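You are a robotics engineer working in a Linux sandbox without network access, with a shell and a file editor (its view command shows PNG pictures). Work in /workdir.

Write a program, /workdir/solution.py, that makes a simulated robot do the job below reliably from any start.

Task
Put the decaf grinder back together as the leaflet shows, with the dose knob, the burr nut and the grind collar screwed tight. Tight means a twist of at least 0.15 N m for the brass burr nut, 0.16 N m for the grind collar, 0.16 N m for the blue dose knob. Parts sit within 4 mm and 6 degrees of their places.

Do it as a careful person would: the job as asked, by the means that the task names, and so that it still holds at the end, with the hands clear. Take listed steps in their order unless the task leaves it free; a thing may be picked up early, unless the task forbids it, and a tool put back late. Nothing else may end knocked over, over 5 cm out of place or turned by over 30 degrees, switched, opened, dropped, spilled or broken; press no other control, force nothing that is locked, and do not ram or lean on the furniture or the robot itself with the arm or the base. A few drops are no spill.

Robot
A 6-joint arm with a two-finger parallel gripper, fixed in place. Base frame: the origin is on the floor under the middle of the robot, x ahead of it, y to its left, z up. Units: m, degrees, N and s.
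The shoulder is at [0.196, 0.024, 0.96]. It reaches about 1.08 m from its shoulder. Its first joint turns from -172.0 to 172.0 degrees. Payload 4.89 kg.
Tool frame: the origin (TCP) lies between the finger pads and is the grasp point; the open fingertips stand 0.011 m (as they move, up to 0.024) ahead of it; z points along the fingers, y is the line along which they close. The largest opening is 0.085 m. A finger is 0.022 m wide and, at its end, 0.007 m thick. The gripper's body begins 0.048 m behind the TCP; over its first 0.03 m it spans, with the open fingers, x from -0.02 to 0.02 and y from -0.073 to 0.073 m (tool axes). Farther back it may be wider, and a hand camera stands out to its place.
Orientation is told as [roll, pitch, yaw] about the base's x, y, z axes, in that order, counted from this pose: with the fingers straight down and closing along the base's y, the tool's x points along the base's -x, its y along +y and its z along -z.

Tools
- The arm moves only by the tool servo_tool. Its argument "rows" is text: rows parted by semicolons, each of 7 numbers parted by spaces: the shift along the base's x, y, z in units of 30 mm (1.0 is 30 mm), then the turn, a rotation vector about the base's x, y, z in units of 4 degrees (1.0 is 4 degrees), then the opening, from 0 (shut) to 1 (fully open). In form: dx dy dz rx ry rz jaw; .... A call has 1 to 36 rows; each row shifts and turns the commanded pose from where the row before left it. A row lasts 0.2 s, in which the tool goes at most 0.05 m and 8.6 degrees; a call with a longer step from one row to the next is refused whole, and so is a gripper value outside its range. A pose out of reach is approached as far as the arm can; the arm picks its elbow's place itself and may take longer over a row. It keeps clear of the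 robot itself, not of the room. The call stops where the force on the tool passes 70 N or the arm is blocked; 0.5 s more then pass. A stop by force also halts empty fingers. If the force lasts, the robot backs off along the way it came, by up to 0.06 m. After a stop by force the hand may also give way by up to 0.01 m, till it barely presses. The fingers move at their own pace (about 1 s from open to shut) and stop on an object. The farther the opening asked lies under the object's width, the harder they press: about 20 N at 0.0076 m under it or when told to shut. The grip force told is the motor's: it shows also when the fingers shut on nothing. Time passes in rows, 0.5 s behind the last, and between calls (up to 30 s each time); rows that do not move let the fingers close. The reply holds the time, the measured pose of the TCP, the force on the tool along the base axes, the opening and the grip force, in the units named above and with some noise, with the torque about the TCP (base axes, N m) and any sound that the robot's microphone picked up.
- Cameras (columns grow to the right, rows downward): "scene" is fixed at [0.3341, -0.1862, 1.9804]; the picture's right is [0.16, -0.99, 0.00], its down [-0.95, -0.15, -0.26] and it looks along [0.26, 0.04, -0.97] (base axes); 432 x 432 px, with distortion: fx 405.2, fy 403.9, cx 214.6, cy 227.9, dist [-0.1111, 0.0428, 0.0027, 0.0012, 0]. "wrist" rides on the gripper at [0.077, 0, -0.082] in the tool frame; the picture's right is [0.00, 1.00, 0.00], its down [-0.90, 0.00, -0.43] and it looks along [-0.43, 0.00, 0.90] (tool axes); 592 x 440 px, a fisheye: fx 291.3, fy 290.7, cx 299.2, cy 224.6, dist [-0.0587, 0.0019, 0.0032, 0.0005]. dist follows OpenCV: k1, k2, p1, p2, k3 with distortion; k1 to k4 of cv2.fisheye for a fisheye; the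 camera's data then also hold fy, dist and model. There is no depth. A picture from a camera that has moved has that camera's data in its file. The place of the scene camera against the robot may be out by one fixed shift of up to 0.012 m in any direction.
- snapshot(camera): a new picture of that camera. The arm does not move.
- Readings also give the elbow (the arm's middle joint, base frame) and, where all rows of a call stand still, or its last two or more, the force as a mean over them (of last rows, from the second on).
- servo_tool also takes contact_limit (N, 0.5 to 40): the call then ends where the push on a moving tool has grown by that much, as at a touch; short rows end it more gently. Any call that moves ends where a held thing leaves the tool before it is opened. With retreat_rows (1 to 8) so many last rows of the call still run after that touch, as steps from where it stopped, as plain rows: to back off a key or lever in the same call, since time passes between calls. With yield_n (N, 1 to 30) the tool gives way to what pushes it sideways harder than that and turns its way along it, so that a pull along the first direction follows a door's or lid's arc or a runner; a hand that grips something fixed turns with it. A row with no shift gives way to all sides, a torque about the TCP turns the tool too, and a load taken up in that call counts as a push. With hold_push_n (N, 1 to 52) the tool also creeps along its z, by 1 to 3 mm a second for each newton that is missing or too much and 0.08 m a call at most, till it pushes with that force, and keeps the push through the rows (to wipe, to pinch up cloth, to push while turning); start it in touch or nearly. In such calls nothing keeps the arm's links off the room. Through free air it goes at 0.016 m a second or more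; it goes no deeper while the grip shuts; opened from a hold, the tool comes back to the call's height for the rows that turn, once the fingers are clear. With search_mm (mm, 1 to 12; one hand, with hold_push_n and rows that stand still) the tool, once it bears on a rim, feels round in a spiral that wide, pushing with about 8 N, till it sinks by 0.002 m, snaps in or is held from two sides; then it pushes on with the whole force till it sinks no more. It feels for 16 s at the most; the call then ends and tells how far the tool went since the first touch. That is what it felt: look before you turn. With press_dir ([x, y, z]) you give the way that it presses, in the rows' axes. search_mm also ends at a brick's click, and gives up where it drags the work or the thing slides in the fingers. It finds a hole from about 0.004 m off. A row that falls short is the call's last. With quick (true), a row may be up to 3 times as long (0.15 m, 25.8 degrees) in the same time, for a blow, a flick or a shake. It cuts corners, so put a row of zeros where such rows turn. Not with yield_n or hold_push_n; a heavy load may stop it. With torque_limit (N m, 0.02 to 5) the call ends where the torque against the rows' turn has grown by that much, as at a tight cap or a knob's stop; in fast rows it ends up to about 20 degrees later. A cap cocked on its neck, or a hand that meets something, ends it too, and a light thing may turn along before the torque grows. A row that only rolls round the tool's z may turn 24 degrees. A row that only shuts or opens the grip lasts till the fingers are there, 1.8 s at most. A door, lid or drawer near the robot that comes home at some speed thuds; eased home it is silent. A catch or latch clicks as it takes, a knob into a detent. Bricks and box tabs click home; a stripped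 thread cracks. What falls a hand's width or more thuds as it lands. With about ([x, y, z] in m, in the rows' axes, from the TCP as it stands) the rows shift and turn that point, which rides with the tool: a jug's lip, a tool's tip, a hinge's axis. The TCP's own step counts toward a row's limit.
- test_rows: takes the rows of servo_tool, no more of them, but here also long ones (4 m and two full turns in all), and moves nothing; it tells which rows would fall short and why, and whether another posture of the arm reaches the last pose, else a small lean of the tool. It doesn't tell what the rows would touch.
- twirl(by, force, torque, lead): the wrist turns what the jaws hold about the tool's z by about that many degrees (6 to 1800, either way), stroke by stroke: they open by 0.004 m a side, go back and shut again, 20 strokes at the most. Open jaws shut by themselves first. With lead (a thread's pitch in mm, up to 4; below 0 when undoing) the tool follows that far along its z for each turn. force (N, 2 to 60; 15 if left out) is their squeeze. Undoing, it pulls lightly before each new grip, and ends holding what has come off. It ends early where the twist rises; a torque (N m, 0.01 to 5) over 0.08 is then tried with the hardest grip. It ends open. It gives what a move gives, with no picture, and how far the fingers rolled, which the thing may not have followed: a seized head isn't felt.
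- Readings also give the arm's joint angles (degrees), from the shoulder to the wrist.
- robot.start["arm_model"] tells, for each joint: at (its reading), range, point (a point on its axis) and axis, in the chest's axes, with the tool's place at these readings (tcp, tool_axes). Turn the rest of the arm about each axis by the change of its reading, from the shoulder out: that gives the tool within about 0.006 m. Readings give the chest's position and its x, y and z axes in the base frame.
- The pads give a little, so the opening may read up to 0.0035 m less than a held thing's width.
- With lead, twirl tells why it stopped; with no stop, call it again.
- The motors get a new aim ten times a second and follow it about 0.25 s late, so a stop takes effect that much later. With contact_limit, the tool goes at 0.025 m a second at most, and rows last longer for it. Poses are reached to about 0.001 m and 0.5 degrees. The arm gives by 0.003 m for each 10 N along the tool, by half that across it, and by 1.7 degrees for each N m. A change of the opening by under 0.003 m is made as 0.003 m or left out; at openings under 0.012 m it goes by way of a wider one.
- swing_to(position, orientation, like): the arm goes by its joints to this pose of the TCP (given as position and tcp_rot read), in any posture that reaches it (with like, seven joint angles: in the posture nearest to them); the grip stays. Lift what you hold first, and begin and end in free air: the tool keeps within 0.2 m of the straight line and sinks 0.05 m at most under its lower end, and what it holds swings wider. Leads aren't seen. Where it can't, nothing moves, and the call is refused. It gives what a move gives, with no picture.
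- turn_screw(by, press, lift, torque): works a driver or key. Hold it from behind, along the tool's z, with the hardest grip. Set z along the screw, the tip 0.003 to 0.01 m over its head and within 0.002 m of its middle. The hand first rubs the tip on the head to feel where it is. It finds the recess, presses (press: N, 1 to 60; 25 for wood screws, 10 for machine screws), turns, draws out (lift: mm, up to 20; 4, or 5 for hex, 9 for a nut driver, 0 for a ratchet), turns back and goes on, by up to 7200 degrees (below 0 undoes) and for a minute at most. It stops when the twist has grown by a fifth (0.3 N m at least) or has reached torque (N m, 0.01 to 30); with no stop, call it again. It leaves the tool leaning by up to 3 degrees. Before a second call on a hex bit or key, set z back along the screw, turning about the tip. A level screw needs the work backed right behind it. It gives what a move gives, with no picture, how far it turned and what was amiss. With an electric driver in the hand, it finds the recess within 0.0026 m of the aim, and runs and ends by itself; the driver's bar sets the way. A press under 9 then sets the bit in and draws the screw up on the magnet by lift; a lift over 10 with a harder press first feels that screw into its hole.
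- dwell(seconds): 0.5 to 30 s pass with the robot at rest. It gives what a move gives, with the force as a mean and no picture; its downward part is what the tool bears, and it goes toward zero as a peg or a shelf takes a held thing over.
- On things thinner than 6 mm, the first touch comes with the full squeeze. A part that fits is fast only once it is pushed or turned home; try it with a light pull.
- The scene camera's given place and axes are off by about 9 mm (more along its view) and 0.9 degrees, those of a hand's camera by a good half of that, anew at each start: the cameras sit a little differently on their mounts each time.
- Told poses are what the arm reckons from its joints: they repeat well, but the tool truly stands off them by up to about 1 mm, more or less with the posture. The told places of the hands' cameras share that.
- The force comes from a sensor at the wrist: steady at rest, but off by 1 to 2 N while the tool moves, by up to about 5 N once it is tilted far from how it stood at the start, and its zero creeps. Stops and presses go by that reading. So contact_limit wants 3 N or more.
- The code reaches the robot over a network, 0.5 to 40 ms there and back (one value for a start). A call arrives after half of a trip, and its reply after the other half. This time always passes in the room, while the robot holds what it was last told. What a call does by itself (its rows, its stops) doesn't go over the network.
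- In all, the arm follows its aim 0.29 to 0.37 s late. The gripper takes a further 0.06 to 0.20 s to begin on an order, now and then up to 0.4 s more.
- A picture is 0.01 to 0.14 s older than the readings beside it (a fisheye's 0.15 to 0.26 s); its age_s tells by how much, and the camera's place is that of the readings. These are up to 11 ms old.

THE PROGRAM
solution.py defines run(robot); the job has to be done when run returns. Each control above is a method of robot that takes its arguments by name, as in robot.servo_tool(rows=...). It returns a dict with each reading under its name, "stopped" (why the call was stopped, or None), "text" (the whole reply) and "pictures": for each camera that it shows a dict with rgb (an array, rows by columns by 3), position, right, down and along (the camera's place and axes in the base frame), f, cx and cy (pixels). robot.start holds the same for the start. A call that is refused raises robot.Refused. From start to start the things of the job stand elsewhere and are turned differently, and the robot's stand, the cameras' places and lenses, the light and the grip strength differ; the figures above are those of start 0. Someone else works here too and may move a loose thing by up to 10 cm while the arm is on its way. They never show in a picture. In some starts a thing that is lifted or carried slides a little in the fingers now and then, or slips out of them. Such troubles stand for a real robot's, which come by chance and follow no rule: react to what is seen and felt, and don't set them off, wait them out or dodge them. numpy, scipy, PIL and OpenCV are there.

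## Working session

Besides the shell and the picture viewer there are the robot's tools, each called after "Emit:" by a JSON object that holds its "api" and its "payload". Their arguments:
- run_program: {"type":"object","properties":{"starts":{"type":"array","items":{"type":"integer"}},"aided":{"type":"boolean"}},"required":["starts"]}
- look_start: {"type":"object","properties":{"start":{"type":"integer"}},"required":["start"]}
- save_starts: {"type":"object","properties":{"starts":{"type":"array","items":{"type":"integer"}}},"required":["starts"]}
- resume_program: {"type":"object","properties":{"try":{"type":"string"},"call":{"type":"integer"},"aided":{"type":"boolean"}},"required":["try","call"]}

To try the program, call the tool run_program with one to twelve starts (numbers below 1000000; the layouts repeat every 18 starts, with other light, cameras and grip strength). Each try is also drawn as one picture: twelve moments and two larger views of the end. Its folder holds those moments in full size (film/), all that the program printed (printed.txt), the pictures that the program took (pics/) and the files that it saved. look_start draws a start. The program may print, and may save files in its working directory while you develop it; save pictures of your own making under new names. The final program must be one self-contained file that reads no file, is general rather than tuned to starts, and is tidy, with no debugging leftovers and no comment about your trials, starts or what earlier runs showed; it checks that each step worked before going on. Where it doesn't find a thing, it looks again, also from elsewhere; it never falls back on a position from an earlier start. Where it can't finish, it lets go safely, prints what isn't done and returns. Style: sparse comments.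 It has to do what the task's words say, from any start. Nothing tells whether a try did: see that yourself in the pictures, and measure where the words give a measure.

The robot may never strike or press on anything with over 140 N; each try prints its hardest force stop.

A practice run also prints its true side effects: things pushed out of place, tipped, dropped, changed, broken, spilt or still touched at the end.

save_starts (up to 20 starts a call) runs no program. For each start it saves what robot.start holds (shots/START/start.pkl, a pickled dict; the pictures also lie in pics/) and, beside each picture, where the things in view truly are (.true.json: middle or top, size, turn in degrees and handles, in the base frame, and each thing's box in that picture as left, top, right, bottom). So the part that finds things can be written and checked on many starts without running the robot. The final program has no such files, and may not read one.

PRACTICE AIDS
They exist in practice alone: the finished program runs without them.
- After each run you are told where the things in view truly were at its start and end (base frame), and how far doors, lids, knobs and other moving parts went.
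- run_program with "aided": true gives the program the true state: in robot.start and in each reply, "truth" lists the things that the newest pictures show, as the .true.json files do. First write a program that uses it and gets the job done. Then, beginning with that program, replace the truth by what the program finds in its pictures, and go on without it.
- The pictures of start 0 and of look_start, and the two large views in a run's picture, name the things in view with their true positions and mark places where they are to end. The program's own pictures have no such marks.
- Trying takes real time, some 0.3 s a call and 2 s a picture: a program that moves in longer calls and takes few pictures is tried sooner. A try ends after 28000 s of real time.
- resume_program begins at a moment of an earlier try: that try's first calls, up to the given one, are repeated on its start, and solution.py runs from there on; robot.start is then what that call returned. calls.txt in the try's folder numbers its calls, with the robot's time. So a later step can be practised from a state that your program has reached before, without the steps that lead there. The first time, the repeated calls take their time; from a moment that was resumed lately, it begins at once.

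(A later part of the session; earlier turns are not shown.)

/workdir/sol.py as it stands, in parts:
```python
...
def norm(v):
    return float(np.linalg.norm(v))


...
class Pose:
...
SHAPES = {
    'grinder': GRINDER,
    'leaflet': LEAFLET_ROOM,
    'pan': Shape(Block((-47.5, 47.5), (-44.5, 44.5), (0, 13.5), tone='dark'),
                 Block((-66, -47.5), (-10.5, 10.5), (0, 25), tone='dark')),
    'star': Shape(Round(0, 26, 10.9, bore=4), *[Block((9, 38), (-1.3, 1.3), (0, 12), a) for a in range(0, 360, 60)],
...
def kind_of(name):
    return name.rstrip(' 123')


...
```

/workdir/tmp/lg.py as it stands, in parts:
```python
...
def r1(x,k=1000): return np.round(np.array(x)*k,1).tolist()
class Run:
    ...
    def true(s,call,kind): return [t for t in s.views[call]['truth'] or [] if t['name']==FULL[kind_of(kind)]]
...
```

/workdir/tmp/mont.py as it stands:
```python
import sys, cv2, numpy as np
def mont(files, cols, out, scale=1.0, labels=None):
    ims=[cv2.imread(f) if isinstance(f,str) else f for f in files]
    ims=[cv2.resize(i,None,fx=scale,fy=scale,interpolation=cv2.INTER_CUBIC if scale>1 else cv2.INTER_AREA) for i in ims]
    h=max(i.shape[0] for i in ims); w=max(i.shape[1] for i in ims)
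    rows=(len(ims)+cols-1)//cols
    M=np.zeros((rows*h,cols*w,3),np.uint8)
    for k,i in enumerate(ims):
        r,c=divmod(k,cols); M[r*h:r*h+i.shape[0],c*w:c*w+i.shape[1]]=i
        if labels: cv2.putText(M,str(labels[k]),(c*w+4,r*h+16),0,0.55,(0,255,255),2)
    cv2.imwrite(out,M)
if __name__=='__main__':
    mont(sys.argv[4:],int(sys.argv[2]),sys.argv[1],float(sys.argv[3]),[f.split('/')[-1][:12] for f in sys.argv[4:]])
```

View /workdir/runs/009_start2/film.png

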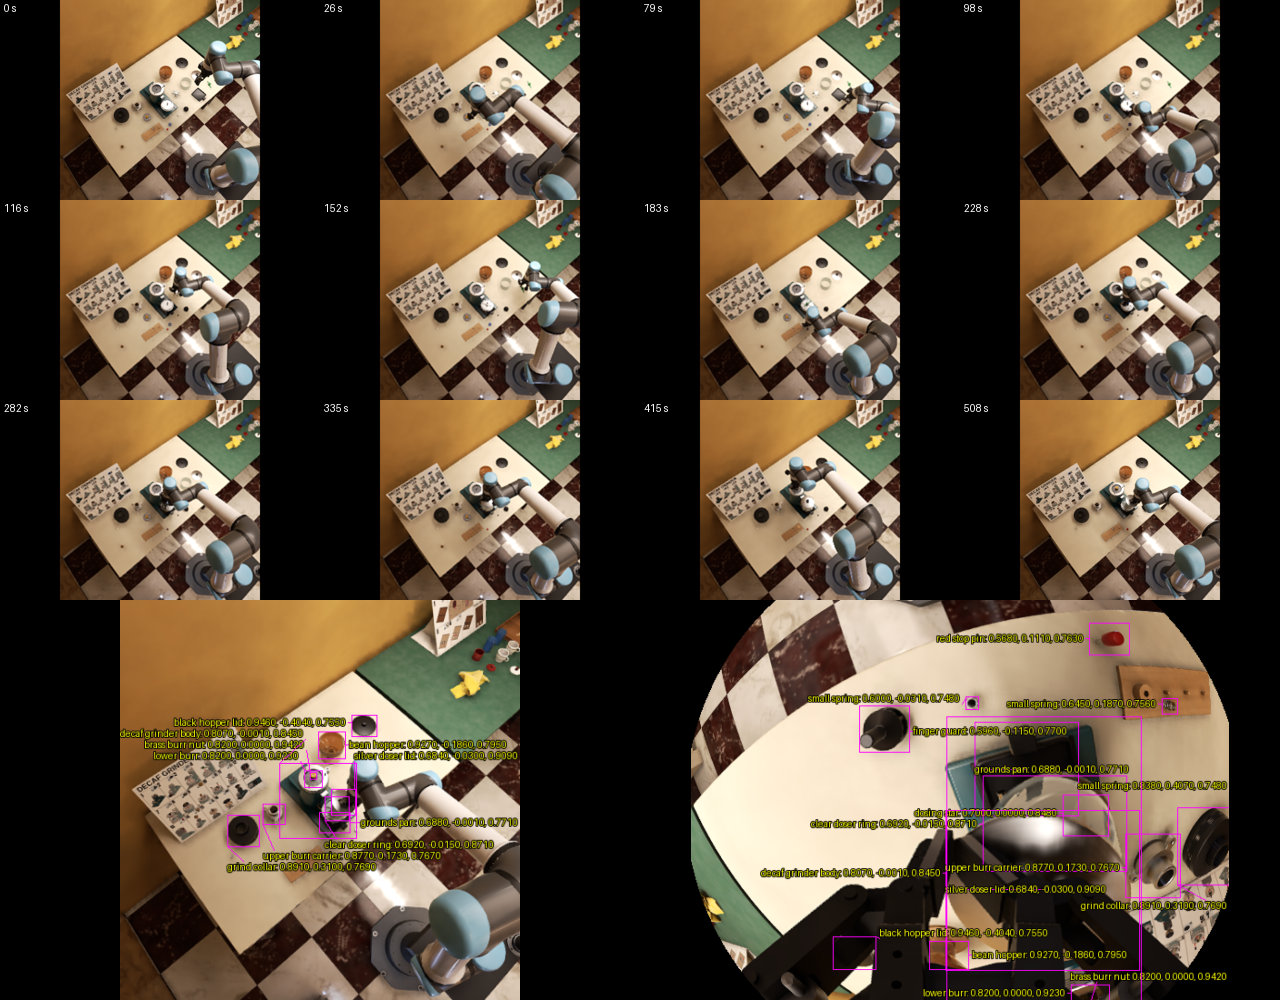

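```bash
cd /workdir && python3 tmp/lg.py 009_start7 340 364 | cut -c1-200; cat > tmp/h1.py <<'E'
exec(open('tmp/lg.py').read().split("if __name__")[0])
for name in sys.argv[1:]:
    R=Run(name); print(name)
    for e in R.notes:
        n=e['words'][1]
        if e['words'][0]=='stray' and e['values']['score']<0.4: print('  stray',e['call'],n,round(e['values']['score'],2))
        if e['words'][0]=='sight':
            d=norm(Pose(*e['values']['pose'])(SHAPES[kind_of(n)].middle)-Pose(*e['values']['old'])(SHAPES[kind_of(n)].middle))
            if e['values']['score']<0.4 or d>0.002: print('  sight',e['call'],n,round(e['values']['score'],2),r1(d),round(Pose(*e['values']['pose']).tilt))
        if e['words'][0]=='hover':
            tool=Pose(*R.views[e['call']]['tool']); p=tool*Pose(*e['values']['load']); T=R.true(e['call'],n)
            if not T: print('  hover',n,'no truth'); continue
            S=SHAPES[kind_of(n)]; t=min(T,key=lambda t:norm(np.array(t['centre'])-p.p)); d=np.array(t['centre'])-p(S.middle)
            if abs(d[2])>0.0022 or t['tilt']>1 or (norm(d[:2])>0.002 and n!='carrier'): print('  hover',e['call'],n,r1(d@tool.R),t['tilt'])
E
python3 tmp/h1.py 009_start7 009_start15 009_start9 009_start2
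```

```text
340 648.5 servo 19 {} [0, 1, 313] [0, 0, 0] [-0.2, 0.0, -5.6] [-0.02, -0.05, 0.0] 55.8  
     ('hover', 'collar') {'load': [-718.9, -51.5, -677.7], 'goal': [0.0, 0.0, 176.0]}
342 649.6 servo 2 {} [1, -1, 313] [0, 0, 0] [-0.3, 0.1, -5.5] [-0.04, -0.06, 0.01] 55.8  
343 650.7 servo 2 {} [-1, 0, 313] [0, 0, 0] [-0.2, 0.1, -5.7] [-0.04, -0.05, 0.0] 55.8  
344 651.8 servo 2 {} [1, 0, 313] [0, 0, 0] [-0.3, -0.1, -6.0] [-0.01, -0.07, 0.0] 55.8  
345 652.8 servo 2 {} [0, 0, 313] [0, 0, 0] [0.1, 0.1, -6.0] [-0.03, -0.01, 0.01] 55.8  
346 653.9 servo 2 {} [0, 0, 313] [0, 0, 0] [-0.2, -0.1, -5.8] [0.01, -0.04, 0.02] 55.8  
347 657.6 servo 19 {'contact_limit': 4} [0, 1, 246] [0, 0, 0] [-0.1, 0.0, -4.7] [0.11, -0.03, 0.05] 55.8 stopped in row 16: the force on the tool changed by as much  
349 660.2 servo 9 {'torque_limit': 0.1, 'hold_push_n': 4} [0, 0, 245] [0, 0, -170] [2.5, 2.1, -3.3] [-0.27, -0.02, 0.03] 55.1  
350 662.4 servo 1 {} [0, 0, 245] [0, 0, -170] [0.2, -0.1, 0.8] [0.0, 0.02, 0.0] 61.9  
351 666.0 servo 15 {} [-1, 0, 244] [0, 0, 156] [0.0, -0.2, 0.4] [0.03, 0.0, 0.01] 61.9  
352 668.0 servo 1 {} [0, 1, 244] [0, 0, 156] [0.4, 0.5, 0.3] [-0.24, 0.07, -0.01] 55.8  
353 672.2 servo 15 {'torque_limit': 0.1, 'hold_push_n': 4} [0, 0, 242] [0, 0, -170] [-0.3, 0.2, 2.6] [-0.23, -0.03, 0.03] 55.1  
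354 673.3 servo 1 {} [0, 0, 240] [0, 0, -170] [-0.3, -0.1, 0.5] [0.01, -0.07, 0.02] 61.9  
355 676.9 servo 15 {} [0, 0, 240] [0, 0, 156] [-0.5, -0.1, 0.3] [-0.01, -0.08, 0.0] 61.9  
356 678.9 servo 1 {} [0, 1, 242] [0, 0, 156] [0.1, 0.1, 3.3] [-0.22, 0.05, -0.05] 55.8  
357 683.1 servo 15 {'torque_limit': 0.1, 'hold_push_n': 4} [0, 0, 240] [0, 0, -170] [0.2, -0.2, 3.2] [0.24, 0.08, -0.01] 55.1  
358 684.1 servo 1 {} [0, 0, 238] [0, 0, -170] [0.1, 0.1, 0.1] [-0.04, 0.02, 0.02] 61.9  
359 687.8 servo 15 {} [0, 0, 238] [0, 0, 156] [-0.2, 0.0, 0.3] [-0.02, -0.06, 0.0] 61.9  
360 689.7 servo 1 {} [0, 1, 240] [0, 0, 156] [2.2, 2.2, 2.3] [-0.09, -0.06, 0.02] 55.8  
361 693.4 servo 15 {'torque_limit': 0.1, 'hold_push_n': 4} [0, 0, 239] [0, 0, -114] [0.9, -0.2, 0.2] [-0.13, -0.2, -0.17] 55.1 stopped in row 14: the torque grew by the amount asked; the  
362 705.6 twirl 1 {'by': 360, 'force': 20, 'torque': 0.24, 'lead': 2.0} [0, 0, 238] [0, 0, -122] [0.0, -0.3, 0.6] [0.02, 0.0, 0.0] 70.0 the twist at the wrist rose to the torque asked for ['fingers ro
363 706.7 servo 1 {} [0, 0, 238] [0, 0, -122] [-0.3, -0.1, 0.4] [-0.02, -0.05, 0.0] 61.9  
364 708.6 servo 6 {} [0, 0, 289] [0, 0, -122] [-0.1, 0.0, 0.3] [-0.01, -0.03, -0.01] 61.9  
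009_start7
  sight 31 pan 0.78 3.1 0
  hover 40 pan [2.8, 0.2, 2.0] 4
  stray 89 nut 0.33
  hover 150 ring [-1.0, 0.4, 5.2] 0
  sight 386 hopper 0.5 4.8 0
  sight 388 hopper 0.71 4.7 0
009_start15
  hover 57 star [-0.4, -0.1, 4.2] 0
  hover 147 ring [-0.5, 0.0, 4.3] 0
  sight 244 spring 1 0.94 3.4 90
  sight 246 spring 1 0.94 2.8 0
  sight 265 spring 2 0.96 3.1 0
009_start9
  stray 29 ring 0.0
  stray 37 ring 0.0
  stray 45 ring 0.0
  stray 53 ring 0.0
  sight 64 pan 0.76 3.3 0
  hover 73 pan [2.8, -0.2, -2.3] 0
009_start2
  sight 31 pan 0.77 3.3 0
  hover 41 pan [2.0, 0.2, -2.7] 0
  sight 72 sweeper 0.0 0.8 0
  sight 75 sweeper 0.0 0.0 0
```

```bash
cd /workdir && ls src dev tmp runs && wc -l src/*.py dev/*.py
```

```text
dev:
collect.py
learn.py
log.py

runs:
002_start1
003_start0
004_start0
005_start0
006_start0
007_start1
007_start15
007_start6
008_start0
008_start2
008_start3
008_start4
008_start5
008_start7
008_start8
008_start9
009_start15
009_start2
009_start7
009_start9

src:
10_base.py
20_shapes.py
25_parts.py
30_view.py
40_grinder.py
45_find.py
47_scene.py
50_arm.py
55_hand.py
60_plan.py
70_job.py

tmp:
a.png
b.png
ba.py
c.png
c1.py
cal0.npy
cals.pkl
d1.py
d2.py
d3.py
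d4.py
data.py
e1.py
e2.py
e3.py
e4.py
ed.py
f1.py
f2.py
f3.py
g1.py
g2.py
g3.py
gcal.pkl
h1.py
lg.py
meas.py
mont.py
new.txt
o1.txt
p0.py
p1.py
s0.py
s1.py
s2.py
scenes161502.pkl
scenes345789.pkl
show.py
t1.py
v7.py
  101 src/10_base.py
  178 src/20_shapes.py
   38 src/25_parts.py
  186 src/30_view.py
   49 src/40_grinder.py
  124 src/45_find.py
  122 src/47_scene.py
   59 src/50_arm.py
   73 src/55_hand.py
  165 src/60_plan.py
  221 src/70_job.py
   22 dev/collect.py
   57 dev/learn.py
   52 dev/log.py
 1447 total
```

```bash
cd /workdir && cat src/10_base.py src/20_shapes.py src/25_parts.py src/30_view.py
```

```text
"""Assembles the decaf grinder as its leaflet shows, guided by the hand camera and by touch."""
import collections
import functools
import itertools
import math

import cv2
import numpy as np
from scipy.spatial.transform import Rotation

MM = 0.001
UP = np.array([0.0, 0.0, 1.0])
FINGERS_DOWN = np.diag([-1.0, 1.0, -1.0])
LENS = np.array([0.077, 0.0, -0.082])
FULL_GAP = 0.085


class Trouble(Exception):
    """A step went wrong in a way that a new attempt may mend."""


class GiveUp(Exception):
    """The job cannot be carried on."""


def vec(x, y, z=0.0):
    return np.array([x, y, z], float)


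def norm(v):
    return float(np.linalg.norm(v))


def unit(v):
    return np.asarray(v, float) / max(norm(v), 1e-12)


def wrap(angle, period=360.0):
    return (angle + period / 2) % period - period / 2


def heading(v):
    return math.degrees(math.atan2(v[1], v[0]))


def toward(yaw):
    return vec(math.cos(math.radians(yaw)), math.sin(math.radians(yaw)))


def spin(axis, degrees):
    return cv2.Rodrigues(np.asarray(axis, float) * math.radians(degrees))[0]


def angle_between(a, b):
    return math.degrees(math.acos(np.clip(unit(a) @ unit(b), -1, 1)))


def tool_axes(yaw, lean=0.0):
    """Fingers down, the camera looking toward yaw; lean tips the fingers that way too."""
    return spin(UP, yaw) @ spin((0, 1, 0), -lean) @ FINGERS_DOWN


def thinned(items, count):
    return items[np.linspace(0, len(items) - 1, min(count, len(items))).astype(int)]


def tip_reach(gap):
    """How far the fingertips stand ahead of the TCP."""
    return float(np.interp(gap / MM, (0, 12, 25, 42, 59, 72, 85), (24.2, 24.4, 24.1, 22.3, 19.2, 15.7, 11.1))) * MM


class Pose:
    def __init__(self, p=(0, 0, 0), R=np.eye(3)):
        self.p, self.R = np.array(p, float), R

    def __call__(self, points):
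        return np.asarray(points, float) @ self.R.T + self.p

    def __mul__(self, other):
        return Pose(self(other.p), self.R @ other.R)

    def inv(self):
        return Pose(-self.p @ self.R, self.R.T)

    def moved(self, shift):
        return Pose(self.p + shift, self.R)

    def turned(self, R, about):
        return Pose(R @ (self.p - about) + about, R @ self.R)

    @property
    def yaw(self):
        return heading(self.R[:, 0])

    @property
    def axis(self):
        return self.R[:, 2]

    @property
    def tilt(self):
        return angle_between(self.axis, UP)
class Round:
    """A cylinder or cone about a vertical axis, with an optional bore; given in mm."""

    def __init__(self, z0, z1, r, top=None, bore=0.0, wall=None, at=(0, 0), tone=None):
        self.z0, self.z1, self.tone = z0 * MM, z1 * MM, tone
        self.at = vec(*at) * MM
        self.outer = np.array([r, r if top is None else top]) * MM
        self.inner = np.full(2, bore * MM) if wall is None else self.outer - wall * MM

    def distance(self, P):
        r, z = np.hypot(P[..., 0] - self.at[0], P[..., 1] - self.at[1]), P[..., 2]
        t = np.clip((z - self.z0) / (self.z1 - self.z0), 0, 1)
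        side = r - self.outer[0] - t * (self.outer[1] - self.outer[0])
        if self.inner.any():
            side = np.maximum(side, self.inner[0] + t * (self.inner[1] - self.inner[0]) - r)
        return signed_length(side, np.maximum(self.z0 - z, z - self.z1))

    def ring(self, r, z, step):
        a = np.linspace(0, 2 * np.pi, int(np.clip(2 * np.pi * r / step, 12, 72)), endpoint=False)
        out = np.c_[np.cos(a), np.sin(a), 0 * a]
        return self.at + z * UP + r * out, np.cross(UP, out)

    def edges(self, eye, step):
        found = [self.ring(r, z, step) for radii in (self.outer, self.inner)
                 for r, z in zip(radii, (self.z0, self.z1)) if r > 0]
        d = eye - self.at
        r_eye = self.outer[0] + (d[2] - self.z0) / (self.z1 - self.z0) * (self.outer[1] - self.outer[0])
        cosine = r_eye / max(math.hypot(d[0], d[1]), 1e-9)
        if abs(cosine) < 1:
            for side in (-1, 1):
                out = toward(heading(d) + side * math.degrees(math.acos(cosine)))
                found.append(segment(self.at + out * self.outer[0] + self.z0 * UP,
                                     self.at + out * self.outer[1] + self.z1 * UP, step))
        return found

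    def skin(self, step):
        n = max(1, int((self.z1 - self.z0) / step))
        rings = [(self.outer[0] + t * (self.outer[1] - self.outer[0]), self.z0 + t * (self.z1 - self.z0))
                 for t in (np.arange(n) + 0.5) / n]
        for k, z in enumerate((self.z0, self.z1)):
            n = max(1, int((self.outer[k] - self.inner[k]) / step))
            rings += [(self.inner[k] + t * (self.outer[k] - self.inner[k]), z) for t in (np.arange(n) + 0.5) / n]
        return np.vstack([self.ring(r, z, step)[0] for r, z in rings])


class Block:
    """A box, turned by yaw about the vertical axis; given in mm."""

    def __init__(self, xs, ys, zs, yaw=0.0, tone=None):
        self.span = np.sort(np.array([xs, ys, zs], float), axis=1) * MM
        self.R, self.tone = spin(UP, yaw), tone

    def distance(self, P):
        Q = abs(P @ self.R - self.span.mean(1)) - np.ptp(self.span, axis=1) / 2
        return signed_length(signed_length(Q[..., 0], Q[..., 1]), Q[..., 2])

    def edges(self, eye, step):
        found = []
        for k in range(3):
            for i, j in ((0, 0), (0, 1), (1, 0), (1, 1)):
                ends = np.zeros((2, 3))
                ends[:, k] = self.span[k]
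                ends[:, k - 1], ends[:, k - 2] = self.span[k - 1, i], self.span[k - 2, j]
                found.append(segment(*ends @ self.R.T, step))
        return found

    def skin(self, step):
        counts = np.maximum(1, np.ptp(self.span, axis=1) // step).astype(int)
        inner = [lo + (np.arange(n) + 0.5) / n * (hi - lo) for (lo, hi), n in zip(self.span, counts)]
        faces = [np.stack(np.meshgrid(*inner[:k], self.span[k], *inner[k + 1:]), -1).reshape(-1, 3) for k in range(3)]
        return np.vstack(faces) @ self.R.T


def signed_length(a, b):
    return np.where((a > 0) & (b > 0), np.sqrt(a * a + b * b), np.maximum(a, b))


def segment(a, b, step):
    n = max(1, int(norm(b - a) / step))
    return a + ((np.arange(n) + 0.5) / n)[:, None] * (b - a), np.tile(unit(b - a), (n, 1))


class Shape:
    """A union of rounds and blocks."""

    def __init__(self, *solids, step=2.5, clear=False):
        self.solids, self.step, self.clear = solids, step * MM, clear
        skins = [s.skin(self.step) for s in solids]
        self.skin = np.vstack(skins)
        self.tones = np.concatenate([[s.tone or ''] * len(k) for s, k in zip(solids, skins)])
        self.corners = np.vstack([p for s in solids for p, _ in s.edges(UP, self.step)])
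        self.middle = (self.corners.min(0) + self.corners.max(0)) / 2
        self.radius = np.linalg.norm(self.corners - self.middle, axis=1).max()
        self.height = self.corners[:, 2].max()
        self.seen = {}

    def distance(self, P):
        return functools.reduce(np.minimum, (s.distance(P) for s in self.solids))

    def hides(self, P, eye, margin=-0.1 * MM):
        if self.clear:
            return np.zeros(len(P), bool)
        rays = eye - P
        rays /= np.linalg.norm(rays, axis=1, keepdims=True)
        steps = np.geomspace(0.8 * MM, 2 * self.radius, 36)
        return (self.distance(np.float32(P[:, None] + steps[:, None] * rays[:, None])) < margin).any(1)

    def outline(self, eye):
        """Points and directions of the edges that show from eye."""
        P, T = map(np.vstack, zip(*[e for s in self.solids for e in s.edges(eye, self.step)]))
        shown = ~self.hides(P, eye)
        return P[shown], T[shown]

    def from_above(self, up):
        """Some of the level edges, and some points of each tone, that show from the direction up."""
        key = tuple(np.round(up, 3))
        if key not in self.seen:
            P, T = self.outline(3 * up)
            level = thinned(np.flatnonzero(abs(T @ up) < 0.7), 80)
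            shown = ~self.hides(self.skin, 3 * up)
            self.seen[key] = P[level], T[level], {tone: thinned(self.skin[shown & (self.tones == tone)], 24)
                                                  for tone in sorted(set(self.tones) - {''})}
        return self.seen[key]


@functools.cache
def finger_shape(gap_mm):
    """The gripper's fingers and links in the tool frame."""
    half, tip = gap_mm / 2, tip_reach(gap_mm * MM) / MM
    solids = [Block((-20, 20), (-40, 40), (-100, -62))]
    for s in (-1, 1):
        solids += [Block((-11, 11), (s * half, s * (half + 7)), (tip - 38, tip - 0.7)),
                   Block((-7.5, 7.5), (s * (half + 7), s * (half + 12)), (tip - 43, tip - 9)),
                   Block((-13, 13), (s * half, s * (half + 31)), (tip - 60, tip - 43)),
                   Block((-19, 19), (s * min(half, 12 + 0.3 * half), s * min(half + 44, 73)), (-85, tip - 60))]
    return Shape(*solids, step=5)


@functools.cache
def hand_balls(gap_mm):
    """Centres and radii of balls that cover the hand with its camera, in the tool frame."""
    fingers = finger_shape(gap_mm)
    points = np.vstack([fingers.corners, fingers.skin[fingers.skin[:, 2] > -20 * MM]])
    balls = np.array([(85, 0, -93, 25), (60, 0, -105, 25), (-50, 0, -95, 27), (0, 0, -100, 42), (0, 0, -130, 45)]) * MM
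    return np.vstack([points, balls[:, :3]]), np.r_[np.zeros(len(points)), balls[:, 3]]


def pad_edges(gap):
    """The edges of the finger pads that the camera sees against the background, in the tool frame."""
    half, tip = gap / MM / 2, tip_reach(gap) / MM
    ends = [((-11, half + 0.3, tip - 34), (-11, half + 0.3, tip - 5)), ((-7, half, tip), (7, half, tip)),
            ((10, half + 1, tip - 1.8), (10, half + 6, tip - 1.8)), ((11, half + 6.8, tip - 34), (11, half + 6.8, tip - 3))]
    lines = [segment(vec(*a) * (MM, s * MM, MM), vec(*b) * (MM, s * MM, MM), 1.5 * MM) for a, b in ends for s in (-1, 1)]
    return tuple(map(np.vstack, zip(*lines)))


# The grinder's frame lies on the table under the tower; x points from the doser to the tower.
DOSER = vec(-120, 0) * MM
BOSS = vec(0, -69) * MM
POSTS = [toward(a) * 44 * MM for a in (0, 120, 240)]
GRINDER = Shape(
    Block((-170, 143.5), (-74, 74), (6, 15)),
    Block((55, 128), (-40, 40), (15, 45)),
    Block((-80, -50), (-22, 22), (72, 92)),
    Block((-69.5, -52), (-13.5, 13.5), (128, 150.5)),
    Block((-168, -66), (-50, -46), (15, 19)),
    Block((-168, -66), (46, 50), (15, 19)),
    *[Block((-150, -45), (s * 27, s * 33), (53.5, 59)) for s in (-1, 1)],
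    Round(15, 168, 56),
    Round(168, 171, 53.4),
    Round(171, 187.5, 53.4, bore=35.1),
    Round(171, 207, 3.5),
    Round(146, 172, 9, bore=3.6, at=(0, -69)),
    Round(84.5, 95, 47, at=(-120, 0)),
    Round(95, 108.3, 42.2, bore=40.2, at=(-120, 0)),
    Round(95, 147, 3.7, at=(-120, 0)),
    *[Round(187.5, 210.5, 2, at=p[:2] / MM) for p in POSTS], step=4)
LEAFLET_ROOM = Shape(*[Block((135 + 0.33 * z, 350), (60, 640), (z, z + 46)) for z in range(0, 275, 46)], step=60)
def lid_shape(r, tone):
    return Shape(Round(0, 5.3, r - 6), Round(5.3, 8, r, tone=tone), Round(8, 10.5, r, top=10.2, tone=tone),
                 Round(10.5, 28.3, 10.2, tone='dark'), step=2)


SHAPES = {
    'grinder': GRINDER,
    'leaflet': LEAFLET_ROOM,
    'pan': Shape(Block((-47.5, 47.5), (-44.5, 44.5), (0, 13.5), tone='dark'),
                 Block((-66, -47.5), (-10.5, 10.5), (0, 25), tone='dark')),
    'star': Shape(Round(0, 26, 10.9, bore=4), *[Block((9, 38), (-1.3, 1.3), (0, 12), a) for a in range(0, 360, 60)],
                  step=1.5),
    'sweeper': Shape(Round(0, 15.4, 10.9, bore=4.1, tone='green'),
                     *[Block((9, 36.2), (-4.3, 4.3), (0, 2.6), a, tone='green') for a in (0, 180)], step=1.5),
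    'knob': Shape(Round(0, 12.5, 11.9, bore=4, tone='blue'), step=1),
    'ring': Shape(Round(0, 62, 46.8, bore=44.2), clear=True),
    'doser lid': lid_shape(49, None),
    'burr': Shape(Round(0, 11.6, 31.8), Round(11.6, 25.5, 10.9, bore=4, tone='brass'), step=1.5),
    'nut': Shape(Round(0, 12.5, 9.8, bore=4, tone='brass'), step=1),
    'spring': Shape(Round(0, 16, 5.2, tone='coil'), step=1),
    'carrier': Shape(Round(0, 25, 31.3, bore=14.8), Round(25, 53.7, 20.3, bore=14.8),
                     *[Round(20, 25, 7.7, bore=3.4, at=p[:2] / MM) for p in POSTS],
                     *[Block((30, 39), (-5.4, 5.4), (20, 25), heading(p)) for p in POSTS], step=1.5),
    'collar': Shape(Round(0, 38, 58.7, bore=21.2, tone='dark'), Round(38, 57.8, 26.9, bore=21.2, tone='dark')),
    'pin': Shape(Round(0, 22.5, 2.9), Round(22.5, 44.5, 6.6, tone='red'), step=1),
    'hopper': Shape(Round(0, 12.5, 12.8, bore=10, tone='amber'), Round(12.5, 33.5, 22.4, bore=10, tone='amber'),
                    Round(33.5, 70.3, 22.4, top=54.7, wall=2.8, tone='amber'),
                    Round(70.3, 99.8, 54.7, wall=2.8, tone='amber')),
    'guard': Shape(Round(0, 18.8, 19.3, tone='dark'), Round(18.8, 29, 19.3, top=5.6, tone='dark'),
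                   Round(29, 59.8, 5.6, tone='dark'), step=1.5),
    'hopper lid': lid_shape(56.7, 'dark'),
    'board': Shape(Block((-85, 85), (-30, 30), (0, 8), tone='wood'), Round(8, 22, 10, at=(60, 0), tone='wood'),
                   *[Round(8, 16, 1.7, at=(x, 0)) for x in (-60, -20, 20)], step=3),
    'stand': Shape(Round(0, 5, 45, tone='wood'), Round(5, 13, 19, bore=14, tone='wood'), step=3),
}

# The turn, in degrees, after which a thing looks the same again; the other things are round.
PERIODS = {'pan': 360, 'star': 60, 'sweeper': 180, 'carrier': 120, 'board': 360}
def told_camera(picture):
    u, _, vt = np.linalg.svd(np.array([picture[k] for k in ('right', 'down', 'along')], float).T)
    return Pose(picture['position'], u @ vt)


class View:
    """A picture of the hand's fisheye camera.

    Its masks mark the pixels within the lens's rim (frame), those clear of the hand as well (free),
    and those that no known thing covers either (open).
    """

    def __init__(self, picture, tool, gap, mount):
        self.rgb, self.tool, self.gap = picture['rgb'], tool, gap
        self.told = told_camera(picture)
        self.camera = self.told * mount
        self.focal = np.array([picture['f'], picture.get('fy', picture['f'])])
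        self.centre = np.array([picture['cx'], picture['cy']])
        self.dist = picture['dist']
        self.soft = cv2.GaussianBlur(np.sqrt(self.rgb.astype(np.float32) / 255), (0, 0), 0.8)
        self.white = np.percentile(self.soft, 85, axis=(0, 1)).astype(np.float32)
        self.cache = {}
        rows, cols = self.rgb.shape[:2]
        v, u = np.mgrid[:rows, :cols]
        self.frame = np.uint8((np.hypot(u - self.centre[0], v - self.centre[1]) < cols / 2 - 12) & (v > 2) & (v < rows - 3))
        hand = self.paint(finger_shape(round(gap / MM)).solids, tool)
        self.free = self.open = self.frame * (1 - cv2.dilate(hand, np.ones((5, 5), np.uint8)))

    def lens(self, Q):
        x, y, z = Q[..., 0], Q[..., 1], Q[..., 2]
        r = np.hypot(x, y) + 1e-12
        t = np.minimum(np.arctan2(r, z), 1.7)
        k, s = self.dist, t * t
        g = t * (1 + s * (k[0] + s * (k[1] + s * (k[2] + s * k[3])))) / r
        return np.stack([x * g, y * g], -1) * self.focal + self.centre

    def project(self, P):
        return self.lens((P - self.camera.p) @ self.camera.R)

    def rays(self, uv):
        q = (np.asarray(uv, float) - self.centre) / self.focal
        d = np.linalg.norm(q, axis=-1, keepdims=True) + 1e-12
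        k, t = self.dist, d
        for _ in range(8):
            s = t * t
            t = d / (1 + s * (k[0] + s * (k[1] + s * (k[2] + s * k[3]))))
        return np.concatenate([q * np.sin(t) / d, np.cos(t)], -1) @ self.camera.R.T

    def at_height(self, uv, z):
        d = self.rays(uv)
        return self.camera.p + d * ((z - self.camera.p[2]) / np.minimum(d[..., 2:], -1e-3))

    def paint(self, solids, pose, mask=None):
        """The pixels that some solids cover."""
        mask = np.zeros(self.rgb.shape[:2], np.uint8) if mask is None else mask
        for solid in solids:
            uv = self.project(pose(np.vstack([p for p, _ in solid.edges(UP, 3 * MM)])))
            cv2.fillConvexPoly(mask, cv2.convexHull(np.round(uv * 8).astype(np.int32)), 1, shift=3)
        return mask

    def find_white(self, table):
        """Takes the colour of the table top, given as points on it, for white."""
        uv = self.project(table[np.argsort(np.linalg.norm(table - self.camera.p, axis=1))[:len(table) // 3]])
        shown = sample(self.free, uv, cv2.INTER_NEAREST) > 0
        if shown.sum() > 20:
            self.white = np.percentile(sample(self.soft, uv[shown]), 75, axis=0).astype(np.float32)

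    def tone(self, name):
        """How much each pixel looks like the named material, from 0 to 1."""
        if name not in self.cache:
            c = np.maximum(self.soft / self.white, 0.02)
            bright, red, blue = c.max(2), np.log(c[..., 0] / c[..., 1]), np.log(c[..., 2] / c[..., 1])
            self.cache[name] = {
                'dark': lambda: ramp(bright, 0.8, 0.6),
                'red': lambda: ramp(red + blue, 0.05, 0.17) * ramp(red, 0.08, 0.18),
                'blue': lambda: ramp(blue - red, 0.1, 0.25) * ramp(blue, 0.03, 0.12),
                'green': lambda: ramp(red, -0.03, -0.1) * ramp(blue, -0.02, -0.09),
                'brass': lambda: ramp(blue, -0.08, -0.2) * ramp(red, -0.08, -0.02) * ramp(bright, 0.4, 0.55),
                'amber': lambda: ramp(red - blue, 0.08, 0.2) * ramp(bright, 0.4, 0.55),
                'wood': lambda: ramp(red - blue, 0.04, 0.1) * ramp(bright, 0.55, 0.7),
                'coil': lambda: ramp(busyness(c), 0.004, 0.024),
            }[name]()
        return self.cache[name]

    @property
    def grain(self):
        if 'grain' not in self.cache:
            self.cache['grain'] = np.dstack(edge_directions(self.soft))
        return self.cache['grain']

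    def trace(self, uv, across, reach):
        """How far along `across` the strongest edge lies from each point, and its strength."""
        s = np.arange(-reach - 0.75, reach + 0.76, 0.25)
        line = uv[:, None] + s[:, None] * across[:, None]
        along = across[:, None, ::-1] * (1, -1)
        profile = sum(sample(self.soft, line + k * along, cv2.INTER_CUBIC) for k in (-1, 0, 1)) / 3
        slope = np.linalg.norm(profile[:, 4:] - profile[:, :-4], axis=2)
        peak = slope[:, 1:-1] * ((slope[:, 1:-1] >= slope[:, 2:]) & (slope[:, 1:-1] >= slope[:, :-2]))
        s = s[3:-3]
        best = (peak * (1 - 0.5 * (s / (reach + 0.5)) ** 2)).argmax(1)
        return s[best], peak[np.arange(len(uv)), best]


def ramp(value, zero, one):
    return np.clip((value - zero) / (one - zero), 0, 1)


def gradient_products(image):
    gx, gy = (cv2.Sobel(image, cv2.CV_32F, k, 1 - k, scale=1 / 8) for k in (1, 0))
    return [cv2.transform(a * b, np.full((1, 3), 1 / 3)) for a, b in ((gx, gx), (gy, gy), (gx, gy))]


def edge_directions(image, faint=0.008):
    """Cosine and sine of twice the gradient's angle, fading where the image is flat."""
    xx, yy, xy = gradient_products(image)
    energy = xx + yy + faint ** 2
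    return (xx - yy) / energy, 2 * xy / energy


def busyness(image):
    """Large where the image changes in all directions at once, as on a coil; small along plain edges."""
    xx, yy, xy = (cv2.GaussianBlur(k, (0, 0), 1.5) for k in gradient_products(image))
    return np.sqrt(np.maximum(xx + yy - np.hypot(xx - yy, 2 * xy), 0) / 2)


def doubled(n):
    return np.stack([n[:, 0] ** 2 - n[:, 1] ** 2, 2 * n[:, 0] * n[:, 1]], 1)


def sample(image, uv, how=cv2.INTER_LINEAR):
    shape = uv.shape[:-1]
    flat = uv.reshape(-1, 2).astype(np.float32)
    padded = np.zeros((len(flat) // 1024 + 1, 1024, 2), np.float32)
    padded.reshape(-1, 2)[:len(flat)] = flat
    out = cv2.remap(image, padded, None, how)
    return out.reshape((-1,) + image.shape[2:])[:len(flat)].reshape(shape + image.shape[2:])


def across_edges(project, P, T):
    uv = project(P)
    t = project(P + T * 1e-4) - uv
    t /= np.linalg.norm(t, axis=-1, keepdims=True) + 1e-12
    return uv, t[..., ::-1] * (1, -1)


def fit_edges(targets, x, spread, reaches):
    """Moves model edges onto picture edges.

    Each target is (view, place, outline): place(x) is the model's pose in the camera's frame, and
    outline(eye) gives its edges. spread is how far each unknown may be expected from its first value.
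    Returns the unknowns and the share of edge points that were matched.
    """
    x0, spread = np.array(x, float), np.array(spread, float)
    x, share = x0.copy(), 0.0
    for reach in reaches:
        matches, total = [], 0
        for view, place, outline, masked in targets:
            pose = place(x)
            P, T = outline(pose.inv().p)
            uv, across = across_edges(lambda Q: view.lens(pose(Q)), P, T)
            if masked is not None:
                shown = sample(masked, uv, cv2.INTER_NEAREST) > 0
                P, uv, across = P[shown], uv[shown], across[shown]
            if len(P):
                shift, strength = view.trace(uv, across, reach)
                good = strength > 0.012
                total += len(P)
                matches.append((view, place, P[good], (uv + shift[:, None] * across)[good], across[good],
                                np.minimum(strength[good] / 0.04, 1)))
        if sum(len(m[2]) for m in matches) < 8:
            return x, 0.0

        def misses(y):
            return np.concatenate([((v.lens(place(y)(P)) - hit) * across).sum(1)
                                   for v, place, P, hit, across, _ in matches])

        trust = np.concatenate([m[5] for m in matches])
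        r = misses(x)
        J = np.stack([(misses(x + d * 0.01) - r) / 0.01 for d in np.diag(spread)], 1)
        step = np.zeros(len(x))
        for width in np.geomspace(reach / 2, max(reach / 5, 0.4), 5):
            w = trust / (1 + ((r + J @ step) / width) ** 2)
            step = -np.linalg.solve(J.T @ (J * w[:, None]) + np.eye(len(x)), J.T @ (w * r) + (x - x0) / spread)
        x = x + step * spread
        share = float((abs(r + J @ step) < 0.8).sum() / total)
    return x, share
```

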